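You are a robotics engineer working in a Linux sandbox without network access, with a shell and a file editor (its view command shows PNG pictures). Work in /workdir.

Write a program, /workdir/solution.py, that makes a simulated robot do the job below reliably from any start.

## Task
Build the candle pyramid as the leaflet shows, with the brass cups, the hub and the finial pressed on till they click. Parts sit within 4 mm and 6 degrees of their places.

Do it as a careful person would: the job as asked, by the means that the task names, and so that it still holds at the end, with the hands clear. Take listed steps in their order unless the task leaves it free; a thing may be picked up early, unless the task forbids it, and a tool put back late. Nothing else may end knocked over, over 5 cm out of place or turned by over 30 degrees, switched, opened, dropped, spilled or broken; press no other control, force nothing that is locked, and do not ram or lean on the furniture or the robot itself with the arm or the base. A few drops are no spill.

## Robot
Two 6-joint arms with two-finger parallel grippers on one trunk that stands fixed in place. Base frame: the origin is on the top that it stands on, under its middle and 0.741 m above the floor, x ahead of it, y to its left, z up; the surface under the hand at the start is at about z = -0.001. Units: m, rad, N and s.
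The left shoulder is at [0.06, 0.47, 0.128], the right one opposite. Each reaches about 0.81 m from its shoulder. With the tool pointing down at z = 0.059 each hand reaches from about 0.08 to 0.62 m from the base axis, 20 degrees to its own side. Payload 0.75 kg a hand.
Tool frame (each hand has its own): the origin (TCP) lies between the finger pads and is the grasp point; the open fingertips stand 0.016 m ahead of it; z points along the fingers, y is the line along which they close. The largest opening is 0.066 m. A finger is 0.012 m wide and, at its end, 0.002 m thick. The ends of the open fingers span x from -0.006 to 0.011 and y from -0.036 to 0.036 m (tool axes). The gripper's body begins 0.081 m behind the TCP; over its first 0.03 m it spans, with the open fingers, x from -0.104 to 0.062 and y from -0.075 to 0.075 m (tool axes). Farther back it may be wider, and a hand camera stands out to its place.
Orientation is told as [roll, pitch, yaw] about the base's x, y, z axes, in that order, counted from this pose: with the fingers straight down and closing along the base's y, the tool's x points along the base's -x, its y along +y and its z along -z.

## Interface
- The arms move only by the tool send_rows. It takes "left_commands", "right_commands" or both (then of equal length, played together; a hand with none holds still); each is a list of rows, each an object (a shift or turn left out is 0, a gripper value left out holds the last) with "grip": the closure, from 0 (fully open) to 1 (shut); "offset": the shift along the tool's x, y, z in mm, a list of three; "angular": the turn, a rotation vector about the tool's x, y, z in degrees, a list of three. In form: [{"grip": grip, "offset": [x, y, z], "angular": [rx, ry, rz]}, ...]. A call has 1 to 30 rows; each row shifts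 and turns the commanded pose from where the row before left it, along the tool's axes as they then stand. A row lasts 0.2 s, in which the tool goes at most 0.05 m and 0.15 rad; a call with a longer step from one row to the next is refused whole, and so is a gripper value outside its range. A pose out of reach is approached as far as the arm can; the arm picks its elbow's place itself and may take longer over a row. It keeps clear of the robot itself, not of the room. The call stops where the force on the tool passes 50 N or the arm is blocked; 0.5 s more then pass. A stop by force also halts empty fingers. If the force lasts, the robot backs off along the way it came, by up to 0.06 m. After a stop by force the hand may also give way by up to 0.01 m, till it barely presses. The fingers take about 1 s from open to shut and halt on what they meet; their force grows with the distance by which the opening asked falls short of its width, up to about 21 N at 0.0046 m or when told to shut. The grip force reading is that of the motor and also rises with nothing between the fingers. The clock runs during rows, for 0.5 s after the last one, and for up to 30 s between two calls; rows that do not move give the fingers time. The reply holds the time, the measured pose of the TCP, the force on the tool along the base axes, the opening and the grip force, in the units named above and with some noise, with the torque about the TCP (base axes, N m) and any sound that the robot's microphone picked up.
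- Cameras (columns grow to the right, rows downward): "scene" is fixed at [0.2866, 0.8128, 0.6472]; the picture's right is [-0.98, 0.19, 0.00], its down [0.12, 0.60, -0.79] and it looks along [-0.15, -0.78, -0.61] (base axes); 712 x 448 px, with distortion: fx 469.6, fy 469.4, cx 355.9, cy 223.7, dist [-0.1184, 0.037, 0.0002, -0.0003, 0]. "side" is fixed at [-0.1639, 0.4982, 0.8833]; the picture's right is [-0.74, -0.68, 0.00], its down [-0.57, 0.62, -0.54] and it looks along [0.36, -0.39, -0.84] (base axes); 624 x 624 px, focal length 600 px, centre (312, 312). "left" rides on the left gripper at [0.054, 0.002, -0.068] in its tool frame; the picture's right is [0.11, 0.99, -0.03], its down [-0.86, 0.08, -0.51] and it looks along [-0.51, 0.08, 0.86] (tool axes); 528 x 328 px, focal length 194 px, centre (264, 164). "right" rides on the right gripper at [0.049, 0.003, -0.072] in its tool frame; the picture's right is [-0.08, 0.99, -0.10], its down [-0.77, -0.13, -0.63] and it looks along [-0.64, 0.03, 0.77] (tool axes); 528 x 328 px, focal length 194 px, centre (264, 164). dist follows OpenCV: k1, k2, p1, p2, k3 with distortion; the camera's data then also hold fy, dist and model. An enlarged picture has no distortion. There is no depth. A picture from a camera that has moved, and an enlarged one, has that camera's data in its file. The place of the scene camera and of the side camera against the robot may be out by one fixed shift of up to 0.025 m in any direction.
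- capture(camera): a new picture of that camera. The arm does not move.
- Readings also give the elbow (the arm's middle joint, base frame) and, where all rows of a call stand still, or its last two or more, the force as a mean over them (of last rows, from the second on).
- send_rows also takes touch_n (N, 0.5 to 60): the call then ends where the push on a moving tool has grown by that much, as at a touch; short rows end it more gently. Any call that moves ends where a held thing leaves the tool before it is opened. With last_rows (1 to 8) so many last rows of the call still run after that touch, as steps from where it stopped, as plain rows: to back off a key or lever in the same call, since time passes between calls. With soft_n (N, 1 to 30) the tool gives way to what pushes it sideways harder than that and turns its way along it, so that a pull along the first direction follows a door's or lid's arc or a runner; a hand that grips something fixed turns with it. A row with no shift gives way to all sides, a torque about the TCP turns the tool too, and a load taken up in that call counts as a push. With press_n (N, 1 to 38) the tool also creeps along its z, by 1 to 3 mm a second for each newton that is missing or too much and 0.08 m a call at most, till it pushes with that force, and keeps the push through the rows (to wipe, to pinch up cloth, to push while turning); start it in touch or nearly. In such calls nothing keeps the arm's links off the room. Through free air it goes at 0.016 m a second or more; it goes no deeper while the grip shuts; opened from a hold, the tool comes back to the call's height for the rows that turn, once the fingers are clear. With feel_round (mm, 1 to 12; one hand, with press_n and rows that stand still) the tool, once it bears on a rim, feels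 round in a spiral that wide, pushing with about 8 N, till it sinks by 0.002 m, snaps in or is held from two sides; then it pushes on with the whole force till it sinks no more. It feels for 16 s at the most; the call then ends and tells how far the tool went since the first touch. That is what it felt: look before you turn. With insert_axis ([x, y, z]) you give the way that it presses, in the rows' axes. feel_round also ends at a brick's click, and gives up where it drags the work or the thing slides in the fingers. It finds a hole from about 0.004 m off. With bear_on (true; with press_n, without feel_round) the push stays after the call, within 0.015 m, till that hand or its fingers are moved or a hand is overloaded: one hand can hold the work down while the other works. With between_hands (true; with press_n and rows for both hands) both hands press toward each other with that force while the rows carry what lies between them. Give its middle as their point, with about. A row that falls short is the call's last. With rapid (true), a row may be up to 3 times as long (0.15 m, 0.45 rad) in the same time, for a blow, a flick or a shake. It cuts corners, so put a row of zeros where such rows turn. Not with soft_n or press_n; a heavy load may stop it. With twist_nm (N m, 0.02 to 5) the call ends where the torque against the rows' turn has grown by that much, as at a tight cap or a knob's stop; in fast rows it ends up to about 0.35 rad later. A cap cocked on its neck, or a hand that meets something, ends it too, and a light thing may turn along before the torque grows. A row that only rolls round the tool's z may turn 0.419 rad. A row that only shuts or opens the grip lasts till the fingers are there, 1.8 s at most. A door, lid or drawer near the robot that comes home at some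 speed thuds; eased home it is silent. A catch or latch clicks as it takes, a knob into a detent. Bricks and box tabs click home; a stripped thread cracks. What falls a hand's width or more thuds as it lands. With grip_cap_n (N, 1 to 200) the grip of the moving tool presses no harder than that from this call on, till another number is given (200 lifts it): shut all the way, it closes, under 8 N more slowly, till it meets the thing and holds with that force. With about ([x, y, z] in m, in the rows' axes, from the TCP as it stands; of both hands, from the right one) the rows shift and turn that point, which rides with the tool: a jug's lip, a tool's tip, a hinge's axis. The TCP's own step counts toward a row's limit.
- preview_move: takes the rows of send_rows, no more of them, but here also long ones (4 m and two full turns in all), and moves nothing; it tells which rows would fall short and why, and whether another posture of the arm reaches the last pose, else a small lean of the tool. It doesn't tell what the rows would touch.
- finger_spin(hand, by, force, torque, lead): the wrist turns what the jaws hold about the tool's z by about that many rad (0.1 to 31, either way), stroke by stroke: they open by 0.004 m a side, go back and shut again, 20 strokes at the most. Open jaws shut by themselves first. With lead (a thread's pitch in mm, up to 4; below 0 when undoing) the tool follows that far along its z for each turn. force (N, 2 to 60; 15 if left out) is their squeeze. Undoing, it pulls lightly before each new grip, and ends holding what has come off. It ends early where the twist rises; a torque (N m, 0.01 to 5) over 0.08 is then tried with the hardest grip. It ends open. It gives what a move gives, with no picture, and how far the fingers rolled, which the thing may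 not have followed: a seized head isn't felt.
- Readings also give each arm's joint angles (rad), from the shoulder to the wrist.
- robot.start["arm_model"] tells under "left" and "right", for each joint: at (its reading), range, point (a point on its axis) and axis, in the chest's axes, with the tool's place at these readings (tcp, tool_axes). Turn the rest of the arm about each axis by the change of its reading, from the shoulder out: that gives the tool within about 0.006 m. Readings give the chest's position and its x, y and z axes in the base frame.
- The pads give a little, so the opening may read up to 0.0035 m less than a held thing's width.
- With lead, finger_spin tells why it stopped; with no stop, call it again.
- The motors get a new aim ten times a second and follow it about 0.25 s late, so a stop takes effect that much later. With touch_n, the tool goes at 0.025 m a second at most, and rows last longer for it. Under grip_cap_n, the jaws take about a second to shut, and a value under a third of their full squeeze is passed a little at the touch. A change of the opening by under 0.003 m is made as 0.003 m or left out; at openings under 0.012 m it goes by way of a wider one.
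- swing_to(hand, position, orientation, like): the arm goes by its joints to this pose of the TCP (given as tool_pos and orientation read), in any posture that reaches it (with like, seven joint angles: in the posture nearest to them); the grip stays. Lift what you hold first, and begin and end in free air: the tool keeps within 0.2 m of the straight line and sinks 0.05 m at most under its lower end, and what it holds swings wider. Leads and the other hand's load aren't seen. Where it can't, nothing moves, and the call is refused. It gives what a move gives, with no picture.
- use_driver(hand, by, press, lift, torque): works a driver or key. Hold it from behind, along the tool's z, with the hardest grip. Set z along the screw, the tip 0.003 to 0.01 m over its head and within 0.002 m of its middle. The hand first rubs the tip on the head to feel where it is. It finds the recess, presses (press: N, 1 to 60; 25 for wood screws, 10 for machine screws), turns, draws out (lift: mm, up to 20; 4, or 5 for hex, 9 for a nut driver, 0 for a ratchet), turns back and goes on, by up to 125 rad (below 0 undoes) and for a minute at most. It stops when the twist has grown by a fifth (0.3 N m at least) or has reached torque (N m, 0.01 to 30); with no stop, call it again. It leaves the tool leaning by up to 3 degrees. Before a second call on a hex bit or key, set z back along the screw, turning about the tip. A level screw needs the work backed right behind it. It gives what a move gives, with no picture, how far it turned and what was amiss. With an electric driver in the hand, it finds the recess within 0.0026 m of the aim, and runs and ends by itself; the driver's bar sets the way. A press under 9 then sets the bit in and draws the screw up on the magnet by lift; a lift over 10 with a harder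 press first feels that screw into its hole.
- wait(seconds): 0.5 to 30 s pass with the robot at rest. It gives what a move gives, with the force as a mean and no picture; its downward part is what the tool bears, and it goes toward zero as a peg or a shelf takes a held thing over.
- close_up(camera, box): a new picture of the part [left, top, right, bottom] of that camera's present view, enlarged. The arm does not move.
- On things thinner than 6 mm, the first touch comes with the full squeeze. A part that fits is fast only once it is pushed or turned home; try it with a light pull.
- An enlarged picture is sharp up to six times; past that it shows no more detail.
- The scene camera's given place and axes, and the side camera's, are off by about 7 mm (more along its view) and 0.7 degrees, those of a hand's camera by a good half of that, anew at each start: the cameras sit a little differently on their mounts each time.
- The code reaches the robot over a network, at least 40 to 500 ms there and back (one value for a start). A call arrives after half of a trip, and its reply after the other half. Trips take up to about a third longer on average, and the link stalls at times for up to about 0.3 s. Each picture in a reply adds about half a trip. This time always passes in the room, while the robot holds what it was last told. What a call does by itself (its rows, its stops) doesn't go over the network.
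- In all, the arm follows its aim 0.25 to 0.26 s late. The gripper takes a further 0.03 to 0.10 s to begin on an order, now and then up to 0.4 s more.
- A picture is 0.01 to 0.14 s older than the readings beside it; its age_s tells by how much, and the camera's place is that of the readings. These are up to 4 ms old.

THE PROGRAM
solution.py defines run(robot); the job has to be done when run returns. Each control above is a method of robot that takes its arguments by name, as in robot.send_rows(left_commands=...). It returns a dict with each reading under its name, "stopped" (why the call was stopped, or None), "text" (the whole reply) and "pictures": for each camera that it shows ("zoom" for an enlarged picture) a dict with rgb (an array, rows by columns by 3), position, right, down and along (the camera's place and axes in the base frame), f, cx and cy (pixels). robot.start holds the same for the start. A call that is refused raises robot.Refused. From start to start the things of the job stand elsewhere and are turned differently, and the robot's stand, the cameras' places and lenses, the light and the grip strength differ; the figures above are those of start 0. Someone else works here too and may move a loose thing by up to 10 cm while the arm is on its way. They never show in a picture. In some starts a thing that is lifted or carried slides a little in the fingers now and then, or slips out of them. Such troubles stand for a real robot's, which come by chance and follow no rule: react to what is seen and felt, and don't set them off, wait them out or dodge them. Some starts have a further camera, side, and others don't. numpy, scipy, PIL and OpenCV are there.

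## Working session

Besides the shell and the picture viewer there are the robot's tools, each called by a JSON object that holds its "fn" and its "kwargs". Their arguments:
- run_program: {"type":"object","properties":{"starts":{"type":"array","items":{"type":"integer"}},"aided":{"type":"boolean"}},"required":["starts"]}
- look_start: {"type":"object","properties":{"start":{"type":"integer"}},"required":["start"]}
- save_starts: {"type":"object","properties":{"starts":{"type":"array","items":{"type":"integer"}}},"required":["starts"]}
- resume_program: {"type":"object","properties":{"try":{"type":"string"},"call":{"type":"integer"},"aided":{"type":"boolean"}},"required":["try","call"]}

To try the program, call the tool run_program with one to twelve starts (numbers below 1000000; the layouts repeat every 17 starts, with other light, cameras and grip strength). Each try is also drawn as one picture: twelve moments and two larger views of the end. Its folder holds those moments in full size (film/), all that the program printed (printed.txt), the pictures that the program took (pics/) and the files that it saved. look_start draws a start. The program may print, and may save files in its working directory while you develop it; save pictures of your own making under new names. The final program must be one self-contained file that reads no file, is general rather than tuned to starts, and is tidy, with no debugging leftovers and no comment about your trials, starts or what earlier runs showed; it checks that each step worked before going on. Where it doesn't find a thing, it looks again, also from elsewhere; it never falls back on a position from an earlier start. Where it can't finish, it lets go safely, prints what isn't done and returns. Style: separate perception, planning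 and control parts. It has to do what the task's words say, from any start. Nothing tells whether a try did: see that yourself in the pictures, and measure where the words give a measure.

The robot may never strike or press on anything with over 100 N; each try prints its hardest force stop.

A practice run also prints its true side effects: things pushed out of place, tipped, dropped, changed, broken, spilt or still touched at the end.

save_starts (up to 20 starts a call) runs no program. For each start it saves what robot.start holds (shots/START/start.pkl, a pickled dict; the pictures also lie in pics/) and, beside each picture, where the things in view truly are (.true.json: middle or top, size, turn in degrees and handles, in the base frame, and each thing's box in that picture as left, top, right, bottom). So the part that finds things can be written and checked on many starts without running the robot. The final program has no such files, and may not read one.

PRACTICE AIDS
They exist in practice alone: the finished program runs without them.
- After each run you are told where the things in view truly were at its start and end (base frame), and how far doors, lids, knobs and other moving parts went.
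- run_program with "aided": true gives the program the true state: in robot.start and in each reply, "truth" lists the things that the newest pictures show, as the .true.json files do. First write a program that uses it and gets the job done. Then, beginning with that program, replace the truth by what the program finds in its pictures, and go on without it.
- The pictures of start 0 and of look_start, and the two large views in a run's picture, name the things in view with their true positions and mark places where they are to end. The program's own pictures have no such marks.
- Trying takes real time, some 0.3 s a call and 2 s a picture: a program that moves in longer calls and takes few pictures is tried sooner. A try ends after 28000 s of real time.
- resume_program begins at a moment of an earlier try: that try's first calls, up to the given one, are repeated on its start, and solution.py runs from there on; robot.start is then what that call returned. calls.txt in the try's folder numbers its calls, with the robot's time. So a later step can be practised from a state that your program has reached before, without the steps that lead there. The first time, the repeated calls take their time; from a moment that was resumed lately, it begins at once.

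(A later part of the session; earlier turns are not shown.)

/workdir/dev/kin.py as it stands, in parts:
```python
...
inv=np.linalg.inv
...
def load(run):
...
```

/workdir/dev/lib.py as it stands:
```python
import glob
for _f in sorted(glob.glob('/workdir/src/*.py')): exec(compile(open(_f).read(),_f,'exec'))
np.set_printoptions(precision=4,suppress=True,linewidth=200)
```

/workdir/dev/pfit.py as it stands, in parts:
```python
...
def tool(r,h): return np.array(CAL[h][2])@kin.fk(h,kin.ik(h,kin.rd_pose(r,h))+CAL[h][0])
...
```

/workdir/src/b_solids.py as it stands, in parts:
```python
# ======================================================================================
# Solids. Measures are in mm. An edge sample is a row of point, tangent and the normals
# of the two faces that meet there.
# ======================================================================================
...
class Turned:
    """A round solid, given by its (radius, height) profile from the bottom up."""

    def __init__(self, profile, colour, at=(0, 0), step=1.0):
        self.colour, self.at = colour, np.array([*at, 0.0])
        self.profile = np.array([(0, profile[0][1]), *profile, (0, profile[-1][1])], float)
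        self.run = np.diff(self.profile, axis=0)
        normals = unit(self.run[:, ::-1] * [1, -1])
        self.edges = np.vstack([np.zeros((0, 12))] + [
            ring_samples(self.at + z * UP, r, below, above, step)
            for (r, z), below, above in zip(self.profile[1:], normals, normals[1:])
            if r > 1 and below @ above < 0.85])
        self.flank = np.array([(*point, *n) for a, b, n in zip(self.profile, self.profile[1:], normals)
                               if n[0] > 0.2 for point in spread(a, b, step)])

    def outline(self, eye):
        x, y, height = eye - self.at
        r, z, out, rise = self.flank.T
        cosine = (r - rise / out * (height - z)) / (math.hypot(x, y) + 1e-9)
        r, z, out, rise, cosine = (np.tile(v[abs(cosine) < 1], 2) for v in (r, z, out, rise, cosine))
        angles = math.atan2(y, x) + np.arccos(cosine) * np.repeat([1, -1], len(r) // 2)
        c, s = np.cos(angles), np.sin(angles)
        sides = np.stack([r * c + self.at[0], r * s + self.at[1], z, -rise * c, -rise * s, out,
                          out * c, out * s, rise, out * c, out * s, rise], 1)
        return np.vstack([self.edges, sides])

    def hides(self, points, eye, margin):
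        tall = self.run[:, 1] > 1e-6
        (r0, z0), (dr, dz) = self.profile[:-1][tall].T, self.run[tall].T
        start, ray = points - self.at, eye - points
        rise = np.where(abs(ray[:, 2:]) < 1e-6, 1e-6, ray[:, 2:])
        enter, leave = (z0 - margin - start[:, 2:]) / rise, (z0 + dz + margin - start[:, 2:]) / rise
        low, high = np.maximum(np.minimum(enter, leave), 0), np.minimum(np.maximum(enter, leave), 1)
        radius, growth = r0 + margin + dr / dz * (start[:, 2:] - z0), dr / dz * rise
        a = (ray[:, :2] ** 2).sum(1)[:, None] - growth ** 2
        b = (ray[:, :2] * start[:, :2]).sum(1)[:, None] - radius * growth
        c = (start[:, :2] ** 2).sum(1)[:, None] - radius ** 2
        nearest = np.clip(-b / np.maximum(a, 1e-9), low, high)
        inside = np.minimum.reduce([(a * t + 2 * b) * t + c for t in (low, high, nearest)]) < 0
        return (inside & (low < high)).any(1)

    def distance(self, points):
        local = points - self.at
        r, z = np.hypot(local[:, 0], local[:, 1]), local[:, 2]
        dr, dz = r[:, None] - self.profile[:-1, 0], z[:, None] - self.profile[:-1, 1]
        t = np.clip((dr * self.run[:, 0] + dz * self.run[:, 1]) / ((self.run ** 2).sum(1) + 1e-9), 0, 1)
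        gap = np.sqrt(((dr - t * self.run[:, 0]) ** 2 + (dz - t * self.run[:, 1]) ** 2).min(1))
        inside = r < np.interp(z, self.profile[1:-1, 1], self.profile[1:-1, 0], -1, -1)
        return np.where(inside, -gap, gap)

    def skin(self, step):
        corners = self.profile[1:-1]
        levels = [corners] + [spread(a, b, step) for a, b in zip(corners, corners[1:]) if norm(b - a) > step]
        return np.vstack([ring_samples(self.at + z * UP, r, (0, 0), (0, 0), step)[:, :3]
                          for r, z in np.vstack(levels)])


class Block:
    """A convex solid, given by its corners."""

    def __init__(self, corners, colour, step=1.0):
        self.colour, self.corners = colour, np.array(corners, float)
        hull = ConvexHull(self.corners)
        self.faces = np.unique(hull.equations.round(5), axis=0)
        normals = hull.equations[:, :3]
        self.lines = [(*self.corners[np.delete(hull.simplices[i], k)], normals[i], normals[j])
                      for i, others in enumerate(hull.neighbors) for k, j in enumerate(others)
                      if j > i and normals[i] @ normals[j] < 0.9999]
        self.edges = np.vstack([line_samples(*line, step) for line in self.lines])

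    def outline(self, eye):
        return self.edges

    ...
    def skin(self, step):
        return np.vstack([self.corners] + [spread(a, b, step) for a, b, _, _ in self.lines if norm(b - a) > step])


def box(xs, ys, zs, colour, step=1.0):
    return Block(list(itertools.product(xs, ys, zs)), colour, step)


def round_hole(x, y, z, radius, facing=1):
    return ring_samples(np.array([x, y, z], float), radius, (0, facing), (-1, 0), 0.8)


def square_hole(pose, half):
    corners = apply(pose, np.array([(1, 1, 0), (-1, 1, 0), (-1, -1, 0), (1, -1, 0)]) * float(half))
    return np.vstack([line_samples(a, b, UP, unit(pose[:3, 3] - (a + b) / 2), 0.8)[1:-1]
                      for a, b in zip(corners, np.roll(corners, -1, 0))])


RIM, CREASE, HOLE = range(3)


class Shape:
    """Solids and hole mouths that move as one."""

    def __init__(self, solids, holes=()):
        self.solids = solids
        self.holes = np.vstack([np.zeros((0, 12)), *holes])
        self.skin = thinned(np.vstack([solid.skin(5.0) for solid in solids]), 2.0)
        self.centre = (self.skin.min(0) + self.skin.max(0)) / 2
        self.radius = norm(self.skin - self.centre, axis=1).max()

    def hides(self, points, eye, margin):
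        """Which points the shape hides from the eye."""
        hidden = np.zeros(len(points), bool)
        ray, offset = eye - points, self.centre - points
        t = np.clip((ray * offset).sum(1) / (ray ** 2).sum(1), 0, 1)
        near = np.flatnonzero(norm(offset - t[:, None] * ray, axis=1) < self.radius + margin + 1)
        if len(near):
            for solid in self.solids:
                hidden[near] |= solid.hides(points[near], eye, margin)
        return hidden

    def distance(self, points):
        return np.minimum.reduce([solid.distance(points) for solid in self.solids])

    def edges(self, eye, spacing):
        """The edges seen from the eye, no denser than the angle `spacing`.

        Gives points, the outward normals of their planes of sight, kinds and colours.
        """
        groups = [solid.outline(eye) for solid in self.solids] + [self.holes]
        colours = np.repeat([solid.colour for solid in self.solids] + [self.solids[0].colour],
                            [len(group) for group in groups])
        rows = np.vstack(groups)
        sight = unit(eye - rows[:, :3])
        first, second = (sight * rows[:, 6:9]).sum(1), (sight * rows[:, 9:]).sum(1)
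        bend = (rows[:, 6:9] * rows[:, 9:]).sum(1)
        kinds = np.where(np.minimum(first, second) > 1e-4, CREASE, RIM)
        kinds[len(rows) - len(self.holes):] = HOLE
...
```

View /workdir/view/a.png

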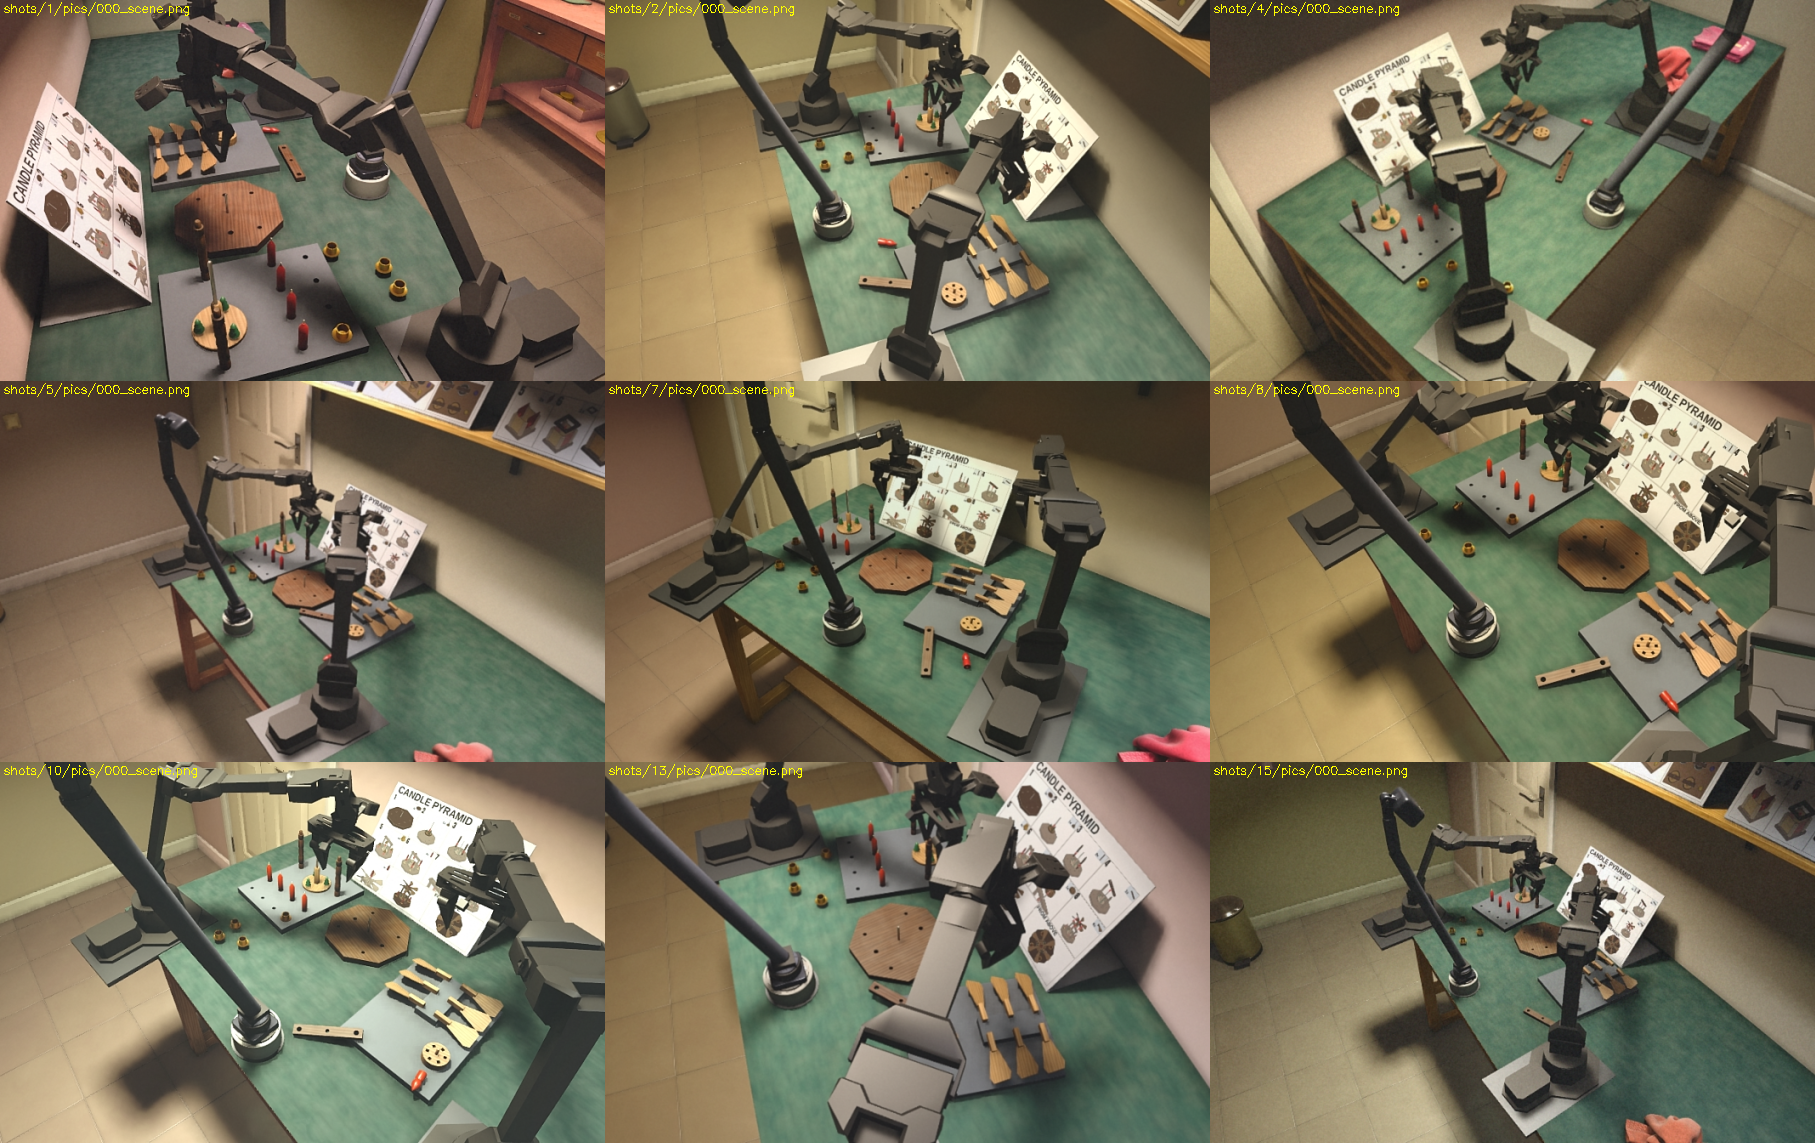

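```bash
cd /workdir && mkdir -p dev/old && cp src/a_geometry.py src/b_solids.py dev/old/ && sed -i "s#/workdir/src/#/workdir/dev/old/#" dev/lib.py && python - <<'E'
import pickle,numpy as np
for s in (0,3,7,12,16):
    st=pickle.load(open(f'shots/{s}/start.pkl','rb'))
    m=st['arm_model']['left'];J=m['joints'] if 'joints' in m else m
    print(s,st['chest position'],st['left_tool_pos'],st['right_tool_pos'],str(m)[:330] if s==0 else [j['point'] for j in J[:2]])
print({k:v for k,v in st['pictures']['left'].items() if k!='rgb'})
import sys;sys.path.insert(0,'dev');import kin
L=kin.load('runs/011_start0')
for n,k,r in L:
    if r.get('stopped'): print(n,r['stopped'],[x for x in r if not x.startswith(('left','right'))])
print(set(x for n,k,r in L for x in r))
L=kin.load('runs/009_start0')
for n,k,r in L:
    if r.get('stopped'): print(n,r['text'][:300])
print(set(x for n,k,r in L for x in r))
print([r['text'] for n,k,r in L if n=='close_up'][0]);print([list(r) for n,k,r in L if n=='capture'][:1])
E
```

```text
0 [-0.0, 0.0, 0.1281] [0.3369, 0.1055, 0.2579] [0.3226, -0.1413, 0.2663] {'at': [0.92066, 0.40369, 0.0, 0.90792, 0.00157, 1.85441, 0.91473], 'range': [[-3.05433, 3.05433], [-1.81514, 1.22173], [0.0, 0.0], [0.03491, 3.10669], [-3.05433, 3.05433], [-1.8326, 2.19911], [-3.05433, 3.05433]], 'point': [[0.06, 0.47, -0.048], [0.06, 0.47, 0.0], [0.06, 0.47, 0.0], [0.1645, 0.3326, 0.2525], [0.2815, 0.1787, 0.Traceback (most recent call last):
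  File "<stdin>", line 5, in <module>
KeyError: slice(None, 2, None)
```

```bash
cd /workdir && python - <<'E'
import pickle,numpy as np
A=[]
for s in range(17):
    st=pickle.load(open(f'shots/{s}/start.pkl','rb'))
    A.append(np.r_[st['chest position'],st['left_tool_pos'],st['right_tool_pos'],st['arm_model']['left']['point'][1],st['arm_model']['right']['point'][1]])
print(np.min(A,0),np.max(A,0))
print({k:v for k,v in st['pictures']['left'].items() if k!='rgb'})
import sys;sys.path.insert(0,'dev');import kin
L=kin.load('runs/011_start0')+kin.load('runs/009_start0')
for n,k,r in L:
    if r.get('stopped'): print(n,r['stopped'][:200])
print(set(x for n,k,r in L for x in r))
print([r['text'] for n,k,r in L if n=='close_up'][0]);print([list(r) for n,k,r in L if n=='capture'][:1])
print([r['pictures'] for n,k,r in L if n=='close_up'][0])
E
```

```text
[-2.000e-04 -2.000e-04  1.277e-01  2.868e-01  2.740e-02  2.008e-01
  2.848e-01 -3.667e-01  2.019e-01  6.000e-02  4.700e-01  0.000e+00
  6.000e-02 -4.700e-01  0.000e+00] [ 1.000e-04  3.000e-04  1.281e-01  3.872e-01  2.178e-01  2.579e-01
  4.385e-01 -1.046e-01  3.070e-01  6.000e-02  4.700e-01  0.000e+00
  6.000e-02 -4.700e-01  0.000e+00]
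{'position': array([0.2833, 0.1072, 0.2839]), 'right': array([-0.007 ,  0.9999, -0.0095]), 'down': array([0.8191, 0.0112, 0.5735]), 'along': array([ 0.5736, -0.0038, -0.8191]), 'f': 174.6, 'cx': 264.0, 'cy': 164.0, 'age_s': 0.035}
send_rows stopped in row 7 (right hand): the force on the tool changed by as much as was asked; the commanded pose now lies on the row's line, as far along as the tool got
send_rows stopped in row 6 (right hand): the force on the tool changed by as much as was asked; the commanded pose now lies on the row's line, as far along as the tool got
send_rows stopped in row 5 (left hand): the force on the tool changed by as much as was asked; the commanded pose now lies on the row's line, as far along as the tool got
send_rows stopped in row 10 (left hand): the held thing left the tool; the commanded pose is now the measured one
send_rows stopped in row 6 (left hand): the force on the tool passed its limit at 61 N (the readings are from after the stop); the commanded pose is now the measured one
send_rows stopped in row 8 (right hand): the held thing left the tool; the commanded pose is now the measured one
send_rows stopped in row 3 (right hand): the force on the tool passed its limit at 68 N (the readings are from after the stop); the commanded pose is now the measured one
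{'3.30 times; it has an f, cx and cy of its own', 'right_gripper_force', 'chest position', 'pictures', '3.28 times; it has an f, cx and cy of its own', 'stopped in row 6 (right hand)', '2.50 times; it has an f, cx and cy of its own', 'stopped in row 10 (left hand)', '2.48 times; it has an f, cx and cy of its own', '1.50 times; it has an f, cx and cy of its own', '5.96 times; it has an f, cx and cy of its own', "right joints allow a turn about the tool's z of", 't', '2.49 times; it has an f, cx and cy of its own', 'arm_model', 'left_orientation', 'taken', 'stopped in row 8 (right hand)', '2.00 times; it has an f, cx and cy of its own', "left joints allow a turn about the tool's z of", 'left_finger_gap', 'left_tool_pos', 'right_finger_gap', 'left_mean force', '4.98 times; it has an f, cx and cy of its own', 'left_contact_force', 'left_torque', 'stopped in row 6 (left hand)', 'stopped in row 3 (right hand)', '1.20 times; it has an f, cx and cy of its own', 'left_joint angles', 'right_torque', 'stops so far', 'stopped', 'right_mean force', '3.50 times; it has an f, cx and cy of its own', '4.00 times; it has an f, cx and cy of its own', 'stopped in row 5 (left hand)', '5.03 times; it has an f, cx and cy of its own', 'left_gripper_force', 'right_tool_pos', 'text', '2.98 times; it has an f, cx and cy of its own', '6.00 times; it has an f, cx and cy of its own', 'left_elbow', 'right_joint angles', '1.70 times; it has an f, cx and cy of its own', '2.20 times; it has an f, cx and cy of its own', 'right_contact_force', 'right_elbow', '3.00 times; it has an f, cx and cy of its own', 'right_orientation', 'chest axes', 'stopped in row 7 (right hand)'}
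1.70 times; it has an f, cx and cy of its own
[['stopped', 'text', 'taken', 'pictures']]
{'zoom': {'position': array([ 0.3971, -0.2031,  0.3002]), 'right': array([-0.3862,  0.9219,  0.0302]), 'down': array([0.8457, 0.3409, 0.4106]), 'along': array([ 0.3683,  0.1841, -0.9114]), 'f': 329.9, 'cx': 267.4, 'cy': 278.7, 'age_s': 0.036, 'file': 'runs/011_start0/pics/005_zoom.png'}}
```

```bash
cd /workdir && cat > src/a_geometry.py <<'E'
"""Builds the candle pyramid.

The hand cameras match models of the parts to their pictures. From these sightings the
program calibrates both arms and keeps a map of all things. One arm carries a part while
the other looks on from the side.

Lengths are millimetres of the kit at its nominal size, with the table top at z = 0; the
size of the robot in these units is one of the calibrated values. Poses are 4 x 4 matrices.
"""
import itertools
import math
from collections import namedtuple
from dataclasses import dataclass
from functools import cached_property, partial

import cv2
import numpy as np
from scipy.spatial import ConvexHull
from scipy.spatial.transform import Rotation

DEG = math.pi / 180
UP = np.array([0.0, 0.0, 1.0])
norm = np.linalg.norm
dice = np.random.default_rng(0)


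# ======================================================================================
# Geometry. A twist is a small motion: three shifts, then a rotation vector.
# ======================================================================================

def skew(v):
    return np.array([[0, -v[2], v[1]], [v[2], 0, -v[0]], [-v[1], v[0], 0]], float)


def turn(vector):
    result, angle = np.eye(4), norm(vector)
    if angle > 1e-12:
        k = skew(vector) / angle
        result[:3, :3] += math.sin(angle) * k + (1 - math.cos(angle)) * k @ k
    return result


def turn_about(axis, angle):
    """The turn, or stack of turns, about the axis with this index."""
    result = np.zeros(np.shape(angle) + (4, 4))
    i, j = (axis + 1) % 3, (axis + 2) % 3
    result[..., axis, axis] = result[..., 3, 3] = 1
    result[..., i, i] = result[..., j, j] = np.cos(angle)
    result[..., j, i] = np.sin(angle)
    result[..., i, j] = -result[..., j, i]
    return result


turn_x, turn_y, turn_z = (partial(turn_about, axis) for axis in range(3))


def spins(count):
    return turn_z(np.arange(count) * 2 * math.pi / count)


def shift(x, y, z):
    return np.array([[1, 0, 0, x], [0, 1, 0, y], [0, 0, 1, z], [0, 0, 0, 1.0]])


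def rise(z):
    return shift(0, 0, z)


def nudge(twist):
    result = turn(twist[3:])
    result[:3, 3] = twist[:3]
    return result


def twist_of(pose):
    r = pose[:3, :3]
    axis = np.array([r[2, 1] - r[1, 2], r[0, 2] - r[2, 0], r[1, 0] - r[0, 1]]) / 2
    sine, cosine = norm(axis), (r[0, 0] + r[1, 1] + r[2, 2] - 1) / 2
    if cosine < -0.99:
        axis = Rotation.from_matrix(r).as_rotvec()
    elif sine > 1e-12:
        axis *= math.atan2(sine, cosine) / sine
    return np.concatenate([pose[:3, 3], axis])


def inverse(pose):
    return np.linalg.inv(pose)


def apply(pose, points):
    """Moves points by a pose; a stack of poses gives a stack of point sets."""
    if pose.ndim == 2:
        return points @ pose[:3, :3].T + pose[:3, 3]
    return points @ pose[..., :3, :3].swapaxes(-1, -2) + pose[..., None, :3, 3]


def adjoint(pose):
    """Carries a twist from the pose's own frame into the outer frame."""
    result = np.zeros((6, 6))
    result[:3, :3] = result[3:, 3:] = pose[:3, :3]
    result[:3, 3:] = skew(pose[:3, 3]) @ pose[:3, :3]
    return result


def doubt(mm, degrees, frame=np.eye(4)):
    """The covariance of a twist with these deviations along and about the frame's axes."""
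    root = adjoint(frame) * np.r_[np.ones(3) * mm, np.ones(3) * degrees * DEG]
    return root @ root.T


def unit(v):
    return v / (norm(v, axis=-1, keepdims=True) + 1e-12)


def angle_between(a, b):
    return math.acos(min(1.0, max(-1.0, float(unit(a) @ unit(b)))))


def turn_onto(a, b):
    """The shortest turn that brings direction a onto direction b."""
    return turn(unit(skew(a) @ b + [1e-9, 0, 0]) * angle_between(a, b))


def spread(a, b, step):
    """Evenly spaced points between a and b, without the ends."""
    count = max(1, int(round(norm(np.subtract(b, a)) / step)))
    return np.asarray(a) + np.outer((np.arange(count) + 0.5) / count, np.subtract(b, a))


def lattice(*axes):
    return np.stack(np.meshgrid(*axes, indexing="ij"), -1).reshape(-1, len(axes)).astype(float)


def first_in_cells(points, size):
    cells = np.floor(points / size).astype(np.int64) @ np.array([1, 1 << 16, 1 << 32])
    return np.sort(np.unique(cells, return_index=True)[1])


def thinned(points, size):
    return points[first_in_cells(points, size)]


def scattered(points, count):
    """A few of the points, far apart from each other."""
    chosen, gaps = [], norm(points - points.mean(0), axis=1) + 1e6
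    for _ in range(count):
        chosen.append(points[gaps.argmax()])
        gaps = np.minimum(gaps, norm(points - chosen[-1], axis=1))
    return np.array(chosen)
E
python - <<'E'
import re
s=open('/workdir/src/b_solids.py').read()
s=s.replace('''# Solids. Measures are in mm. An edge sample is a row of point, tangent and the normals
# of the two faces that meet there.''','''# Solids. An edge sample is a row of point, tangent and the normals of the two faces that
# meet there.''')
s=s.replace('''    def __init__(self, profile, colour, at=(0, 0), step=1.0):
        self.colour, self.at = colour, np.array([*at, 0.0])
''','''    def __init__(self, profile, step=1.0):
''')
s=s.replace('self.at + z * UP','z * UP').replace('eye - self.at','eye').replace('r * c + self.at[0], r * s + self.at[1]','r * c, r * s')
s=s.replace('start, ray = points - self.at, eye - points','ray = eye - points').replace('start[:,','points[:,')
s=s.replace('''        local = points - self.at
        r, z = np.hypot(local[:, 0], local[:, 1]), local[:, 2]''','''        r, z = np.hypot(points[:, 0], points[:, 1]), points[:, 2]''')
s=re.sub(r'\brise\b','climb',s)
s=s.replace('''    def __init__(self, corners, colour, step=1.0):
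        self.colour, self.corners = colour, np.array(corners, float)
        hull = ConvexHull(self.corners)
''','''    def __init__(self, corners, step=1.0):
        self.corners = np.array(corners, float)
        hull = ConvexHull(self.corners)
        self.triangles = self.corners[hull.simplices]
''')
s=s.replace('''        return np.vstack([self.corners] + [spread(a, b, step) for a, b, _, _ in self.lines if norm(b - a) > step])


def box(xs, ys, zs, colour, step=1.0):
    return Block(list(itertools.product(xs, ys, zs)), colour, step)
''','''        rims = [spread(a, b, step) for a, b, _, _ in self.lines]
        faces = [spread(a, end, step) for a, b, c in self.triangles for end in spread(b, c, step)]
        return thinned(np.vstack([self.corners, *rims, *faces]), step)


def box(xs, ys, zs, step=1.0):
    return Block(lattice(xs, ys, zs), step)
''')
s=s.replace("return thinned(np.vstack([self.corners, *rims, *faces]), step)","return np.vstack([self.corners, thinned(np.vstack(rims + faces), step)])")
s=s.replace('''        corners = self.profile[1:-1]
        levels = [corners] + [spread(a, b, step) for a, b in zip(corners, corners[1:]) if norm(b - a) > step]
''','''        levels = [self.profile[1:-1]] + [spread(a, a + run, step) for a, run in zip(self.profile, self.run)
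                                         if norm(run) > step]
''')
s=s[:s.index('RIM, CREASE, HOLE')]+'''RIM, CREASE, HOLE = range(3)


class Shape:
    """Solids and hole mouths that move as one. `bulk` takes up room but is not looked for."""

    def __init__(self, solids, holes=(), bulk=(), grain=5.0):
        self.solids, self.volumes, self.grain = solids, [*solids, *bulk], grain
        self.holes = np.vstack([np.zeros((0, 12)), *holes])
        self.skin = thinned(np.vstack([solid.skin(grain) for solid in self.volumes]), grain / 3)
        self.centre = (self.skin.min(0) + self.skin.max(0)) / 2
        self.extent = self.skin.max(0) - self.centre
        self.radius = norm(self.skin - self.centre, axis=1).max()

    def distance(self, points):
        return np.minimum.reduce([solid.distance(points) for solid in self.volumes])

    def hides(self, points, eye, margin):
        """Which of the points the shape hides from the eye."""
        hidden = np.zeros(len(points), bool)
        ray, offset = eye - points, self.centre - points
        t = np.clip((ray * offset).sum(1) / (ray ** 2).sum(1), 0, 1)
        near = np.flatnonzero(norm(offset - t[:, None] * ray, axis=1) < self.radius + margin + 1)
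        if len(near):
            for solid in self.solids:
                hidden[near] |= solid.hides(points[near], eye, margin)
        return hidden

    def edges(self, eye, spacing):
        """The edges seen from the eye, no denser than the angle `spacing`.

        Gives their points, the normals of their planes of sight and their sorts.
        """
        rows = np.vstack([solid.outline(eye) for solid in self.solids] + [self.holes])
        sight = unit(eye - rows[:, :3])
        first, second = (sight * rows[:, 6:9]).sum(1), (sight * rows[:, 9:]).sum(1)
        sharp = (rows[:, 6:9] * rows[:, 9:]).sum(1) < 0.85
        sorts = np.where(np.minimum(first, second) > 1e-4, CREASE, RIM)
        sorts[len(rows) - len(self.holes):] = HOLE
        normals = np.cross(sight, rows[:, 3:6])
        seen = np.where(sorts == HOLE, first > 0.15, np.maximum(first, second) > -1e-4)
        seen &= (sorts != CREASE) | (sharp & (np.minimum(first, second) > 0.12))
        keep = np.flatnonzero(seen & (norm(normals, axis=1) > 0.1))
        keep = keep[first_in_cells(rows[keep, :3], spacing * norm(eye - self.centre) / 2)]
        keep = keep[~self.hides(rows[keep, :3] + 0.3 * sight[keep], eye, -0.04)]
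        keep = keep[np.argsort(sorts[keep] == CREASE, kind="stable")]
        keep = keep[first_in_cells(sight[keep], spacing)]
        return rows[keep, :3], unit(normals[keep]), sorts[keep]


Body = namedtuple("Body", "owner shape pose")
'''
open('/workdir/src/b_solids.py','w').write(s)
E
cat > src/c_kit.py <<'E'


# ======================================================================================
# The kit. A part's frame lies at the end that goes into its seat, with z up as built.
# ======================================================================================

WOOD, RED, BRASS, GREY, WHITE = range(5)
ROUND = 24
TRAY_HEIGHT = 17.5
BASE_HEIGHT, PIN_TOP, SHAFT_TOP, PILLAR_TOP, PEG = 16, 64, 145, 139, 12
HUB_HEIGHT, HUB_TOP, CUP_TOP = 18, 36, 27
PILLAR_HOLES = [(-60, 0), (60, 0)]
CUP_HOLES = list(itertools.product((-56.2, 56.2), repeat=2))
VANE_HOLES = spins(6) @ shift(18, 0, HUB_HEIGHT)

Pinch = namedtuple("Pinch", "x z width cost", defaults=[0.0])


@dataclass(eq=False)
class Kind:
    """One sort of thing. The fingers pinch it along its y axis."""
    name: str
    colour: int
    shape: Shape
    count: int = 1
    symmetry: int = ROUND
    pinches: tuple = ()
    stowed: tuple = ()
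    reversible: bool = False
    clicks: bool = False

    @cached_property
    def filling(self):
        """Points all through the solids."""
        points = self.shape.centre + self.shape.extent * dice.uniform(-1, 1, (20000, 3))
        return points[np.any([solid.distance(points) < -0.8 for solid in self.shape.solids], 0)]

    @cached_property
    def rests(self):
        """The poses in which it stays put on level ground."""
        hull, weight_centre = ConvexHull(self.shape.skin), self.filling.mean(0)
        found = []
        for face in hull.equations:
            foot = weight_centre - (face[:3] @ weight_centre + face[3]) * face[:3]
            if (hull.equations @ np.r_[foot, 1]).max() > 1e-6:
                continue
            down = face[:3]
            if self.symmetry > 2:
                down = np.array([math.hypot(*down[:2]), 0, down[2]])
            if all(angle_between(down, other) > 12 * DEG for other in found):
                found.append(down)
        tips = [turn_onto(down, -UP) for down in found]
        return [rise(-apply(tip, self.shape.skin)[:, 2].min()) @ tip for tip in tips]

    @cached_property
    def poses(self):
        """The ways it may be met with, short of a shift and turn on the table."""
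        loose = [rise(ground) @ rest for ground in (0, TRAY_HEIGHT) for rest in self.rests] if self.pinches else []
        return [*self.stowed, *loose]


def vane_shape():
    peg = Block([(x * half, y * half, z) for half, z in ((2, 0), (3, 1.5), (3, PEG)) for x in (-1, 1) for y in (-1, 1)])
    blade = np.array([(x, y * half, z) for x, half in ((32, 8.3), (80, 21), (92, 16))
                      for y in (-1, 1) for z in (-1.5, 1.5)])
    return Shape([peg, box((-4.6, 34.2), (-5, 5), (PEG, 24.8)), Block(apply(rise(18.3) @ turn_x(30 * DEG), blade))])


def pillar_shape():
    half = [(3.7, 0), (5, 2), (5, PEG), (8, PEG), (8, 24), (6.2, 28.5), (8, 33), (8, 51), (7, 59)]
    return Shape([Turned([*half, (8, PILLAR_TOP / 2), *[(r, PILLAR_TOP - z) for r, z in half[::-1]]])])


def base_shape():
    corners = apply(spins(8) @ turn_z(22.5 * DEG), np.array([(113.65, 0, 0), (113.65, 0, BASE_HEIGHT)]))
    holes = [round_hole(*at, BASE_HEIGHT, 5.3) for at in PILLAR_HOLES]
    holes += [round_hole(*at, BASE_HEIGHT, 4.3) for at in CUP_HOLES]
    pin = Turned([(2.5, BASE_HEIGHT), (2.5, PIN_TOP - 1), (1.5, PIN_TOP)])
    return Shape([Block(corners.reshape(-1, 3), 1.5), pin], holes, grain=12)


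BASE = Kind("base", WOOD, base_shape(), symmetry=2, stowed=(rise(0),))
TURNTABLE = Kind(
    "turntable", WOOD,
    Shape([Turned([(42, 0), (42, 7), (41, 8), (8, 8), (8, 60), (6, 64), (3, 64), (3, 144), (2, SHAFT_TOP)])],
          bulk=[Turned([(39, 8), (39, 20), (31, 44)])], grain=8),
    pinches=(Pinch(0, 100, 6), Pinch(0, 122, 6, 0.3), Pinch(0, 78, 6, 0.3)))
PILLAR = Kind(
    "pillar", WOOD, pillar_shape(), count=2, reversible=True, stowed=(rise(6.4),),
    pinches=(Pinch(0, 122, 16), Pinch(0, 98, 16, 0.3), Pinch(0, 70, 16, 1.0)))
BEAM = Kind(
    "beam", WOOD,
    Shape([box((-73, 73), (-11, 11), (0, PEG))],
          [round_hole(0, 0, PEG, 4)] + [round_hole(*at, PEG, 5.25) for at in PILLAR_HOLES]),
    symmetry=2, stowed=(rise(9) @ turn_y(7 * DEG), rise(16) @ turn_y(13 * DEG)),
    pinches=(Pinch(0, 8.5, 22), Pinch(22, 8.5, 22, 0.6), Pinch(-22, 8.5, 22, 0.6)))
CUP = Kind(
    "cup", BRASS,
    Shape([Turned([(2.9, 0), (4, 1.5), (4, 9), (11, 9), (15, 12), (15, 13), (9.85, 13), (9.85, CUP_TOP)], 0.7)],
          [round_hole(0, 0, CUP_TOP, 8.5)]),
    count=4, clicks=True, stowed=(rise(9.4),), pinches=(Pinch(0, 23, 19.7), Pinch(0, 24.5, 19.7, 0.4)))
CANDLE = Kind(
    "candle", RED, Shape([Turned([(5.8, 0), (7, 2), (7, 58), (2, 68.5)])], bulk=[Turned([(1, 68.5), (1, 75.5)])]),
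    count=4, stowed=(rise(4.9),), pinches=(Pinch(0, 52, 14), Pinch(0, 38, 14, 0.4)))
HUB = Kind(
    "hub", WOOD,
    Shape([Turned([(27, 0), (27, HUB_HEIGHT), (3, HUB_HEIGHT), (3, HUB_TOP - 1), (2.3, HUB_TOP)])],
          [square_hole(pose, 3.2) for pose in VANE_HOLES] + [round_hole(0, 0, 0, 3.3, -1)]),
    symmetry=6, clicks=True, pinches=(Pinch(0, 11, 54), Pinch(0, 13, 54, 0.3)))
VANE = Kind(
    "vane", WOOD, vane_shape(), count=6, symmetry=1, stowed=(rise(22.8) @ turn_y(4 * DEG),),
    pinches=(Pinch(14, 20.5, 10), Pinch(21, 20.5, 10, 0.2), Pinch(17, 22.5, 10, 0.5)))
FINIAL = Kind(
    "finial", RED,
    Shape([Turned([(8.5, 0), (8.5, 16), (6.5, 20), (9, 27), (7.5, 34), (0.1, 47)], 0.7)], [round_hole(0, 0, 0, 4.5, -1)]),
    clicks=True, pinches=(Pinch(0, 27.5, 18),))
CANDLE_TRAY = Kind(
    "candle tray", GREY,
    Shape([box((-94.5, 170), (-114.3, 114.3), (0, 18.4), 3)],
          [round_hole(-62, y, 18.4, 4.85) for y in (-87, -29, 29, 87)], grain=25),
    symmetry=1, stowed=(rise(0),))
VANE_TRAY = Kind(
    "vane tray", GREY,
    Shape([box((-213, 69.5), (-115, 115), (0, 16.3), 3), box((-65, 68), (-27, 27), (16.3, 33.9), 3)], grain=25),
    symmetry=1, stowed=(rise(0),))

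BUILD_ORDER = (TURNTABLE, PILLAR, BEAM, CUP, CANDLE, HUB, VANE, FINIAL)


def leaflet_kind(size):
    """The leaflet is an A3 sheet whatever the size of the kit."""
    sheet = box((0, 3), (-210 * size, 210 * size), (0, 297 * size), 4)
    return Kind("leaflet", WHITE, Shape([sheet], grain=25), symmetry=1, stowed=(rise(3) @ turn_y(30 * DEG),))
E
cat > src/d_body.py <<'E'


# ======================================================================================
# The robot's body, in its own millimetres.
# ======================================================================================

SIDES = {"left": 1, "right": -1}
JOINT_AXES = (2, 1, 1, 2, 1, 2)
JOINT_PLACES = np.array([(0, 0, 0), (0, 0, 0), (59.6, 0, 300), (0, 0, 200), (0, 0, 100), (0, 0, 199.7)])
JOINT_RANGE = np.array([(-2.4, -1.5, 0.5, -2.2, 0.3, -2.9), (2.4, 1.15, 2.95, 2.2, 2.15, 2.9)])
FINGERS_DOWN = turn_y(math.pi)
PINCH_POINT = np.array([2.5, 0, 11])
FULL_GAP = 66


def finger_shape(sign):
    sections = ((16.5, (-6, 11), (0, 2.5)), (-35, (-24, 24), (4.5, 26)), (-50, (-27, 27), (5.5, 27)),
                (-72, (-19, 19), (5.5, 28)))
    return Shape([Block([(x, sign * y, z) for z, xs, ys in sections for x in xs for y in ys], 20)], grain=7)


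FINGERS = {sign: finger_shape(sign) for sign in (1, -1)}
PALM = Shape([box((-18, 26), (-75, 75), (-96, -72), 20), box((-40, 15), (-20, 20), (-135, -96), 20),
              box((18, 64), (-14, 14), (-92, -64), 20), box((-112, -40), (-23, 23), (-134, -92), 20),
              Turned([(45, -215), (45, -135)], 20)], grain=18)
FOREARM = Shape([Turned([(42, -30), (42, 300)], 20)], grain=35)
UPPER_ARM = Shape([box((-35, 35), (-45, 45), (0, 325), 20)], grain=35)
FOOT = Shape([Turned([(75, -140), (75, -45), (62, -45), (62, 45)], 20)], grain=35)
PLATE = Shape([box((-105, 105), (-105, 215), (-140, -112), 20)], grain=35)
MAST = Shape([Turned([(55, 0), (55, 130), (35, 150), (20, 400)], 20)], grain=35)


def shoulder_of(side):
    return np.array([60, 470 * SIDES[side], 128.0])


def link_poses(joints, size=1.0):
    """The pose of each link against the shoulder; the last one is the tool's."""
    poses = []
    for i, (axis, place) in enumerate(zip(JOINT_AXES, JOINT_PLACES)):
        step = turn_about(axis, joints[..., i])
        step[..., :3, 3] = place * size
        poses.append(poses[-1] @ step if poses else step)
    return poses


def joints_for(tool, size=1.0):
    """The joint angles that give these tool poses against the shoulder; NaN beyond reach."""
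    wrist = tool[..., :3, 3] / size - JOINT_PLACES[5, 2] * tool[..., :3, 2]
    upper, lower, span = norm(JOINT_PLACES[2]), JOINT_PLACES[3:5, 2].sum(), norm(wrist, axis=-1)
    crook = math.atan2(JOINT_PLACES[2, 0], JOINT_PLACES[2, 2])
    span = np.where((span > 50) & (span < upper + lower), span, np.nan)
    waist = np.arctan2(wrist[..., 1], wrist[..., 0])
    shoulder = (np.arctan2(norm(wrist[..., :2], axis=-1), wrist[..., 2]) - crook
                - np.arccos((upper ** 2 + span ** 2 - lower ** 2) / (2 * upper * span)))
    elbow = crook + np.arccos((span ** 2 - upper ** 2 - lower ** 2) / (2 * upper * lower))
    rest = (turn_z(waist) @ turn_y(shoulder + elbow)).swapaxes(-1, -2) @ tool
    return np.stack([waist, shoulder, elbow, np.arctan2(rest[..., 1, 2], rest[..., 0, 2]),
                     np.arccos(np.clip(rest[..., 2, 2], -1, 1)), np.arctan2(rest[..., 2, 1], -rest[..., 2, 0])], -1)


def in_range(joints):
    return ((joints > JOINT_RANGE[0]) & (joints < JOINT_RANGE[1])).all(-1)


def read_tool(reply, side):
    """The tool's pose against its shoulder, as the motors tell it."""
    roll, pitch, yaw = reply[f"{side}_orientation"]
    place = 1000 * np.array(reply[f"{side}_tool_pos"]) - shoulder_of(side)
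    return shift(*place) @ turn_z(yaw) @ turn_y(pitch) @ turn_x(roll) @ FINGERS_DOWN


def read_camera(data, side):
    """A hand camera's pose against its shoulder, as the motors tell it."""
    left, _, right = np.linalg.svd(np.array([data["right"], data["down"], data["along"]]).T)
    pose = shift(*(1000 * np.array(data["position"]) - shoulder_of(side)))
    pose[:3, :3] = left @ right
    return pose
E
```

```text
(no output)
```

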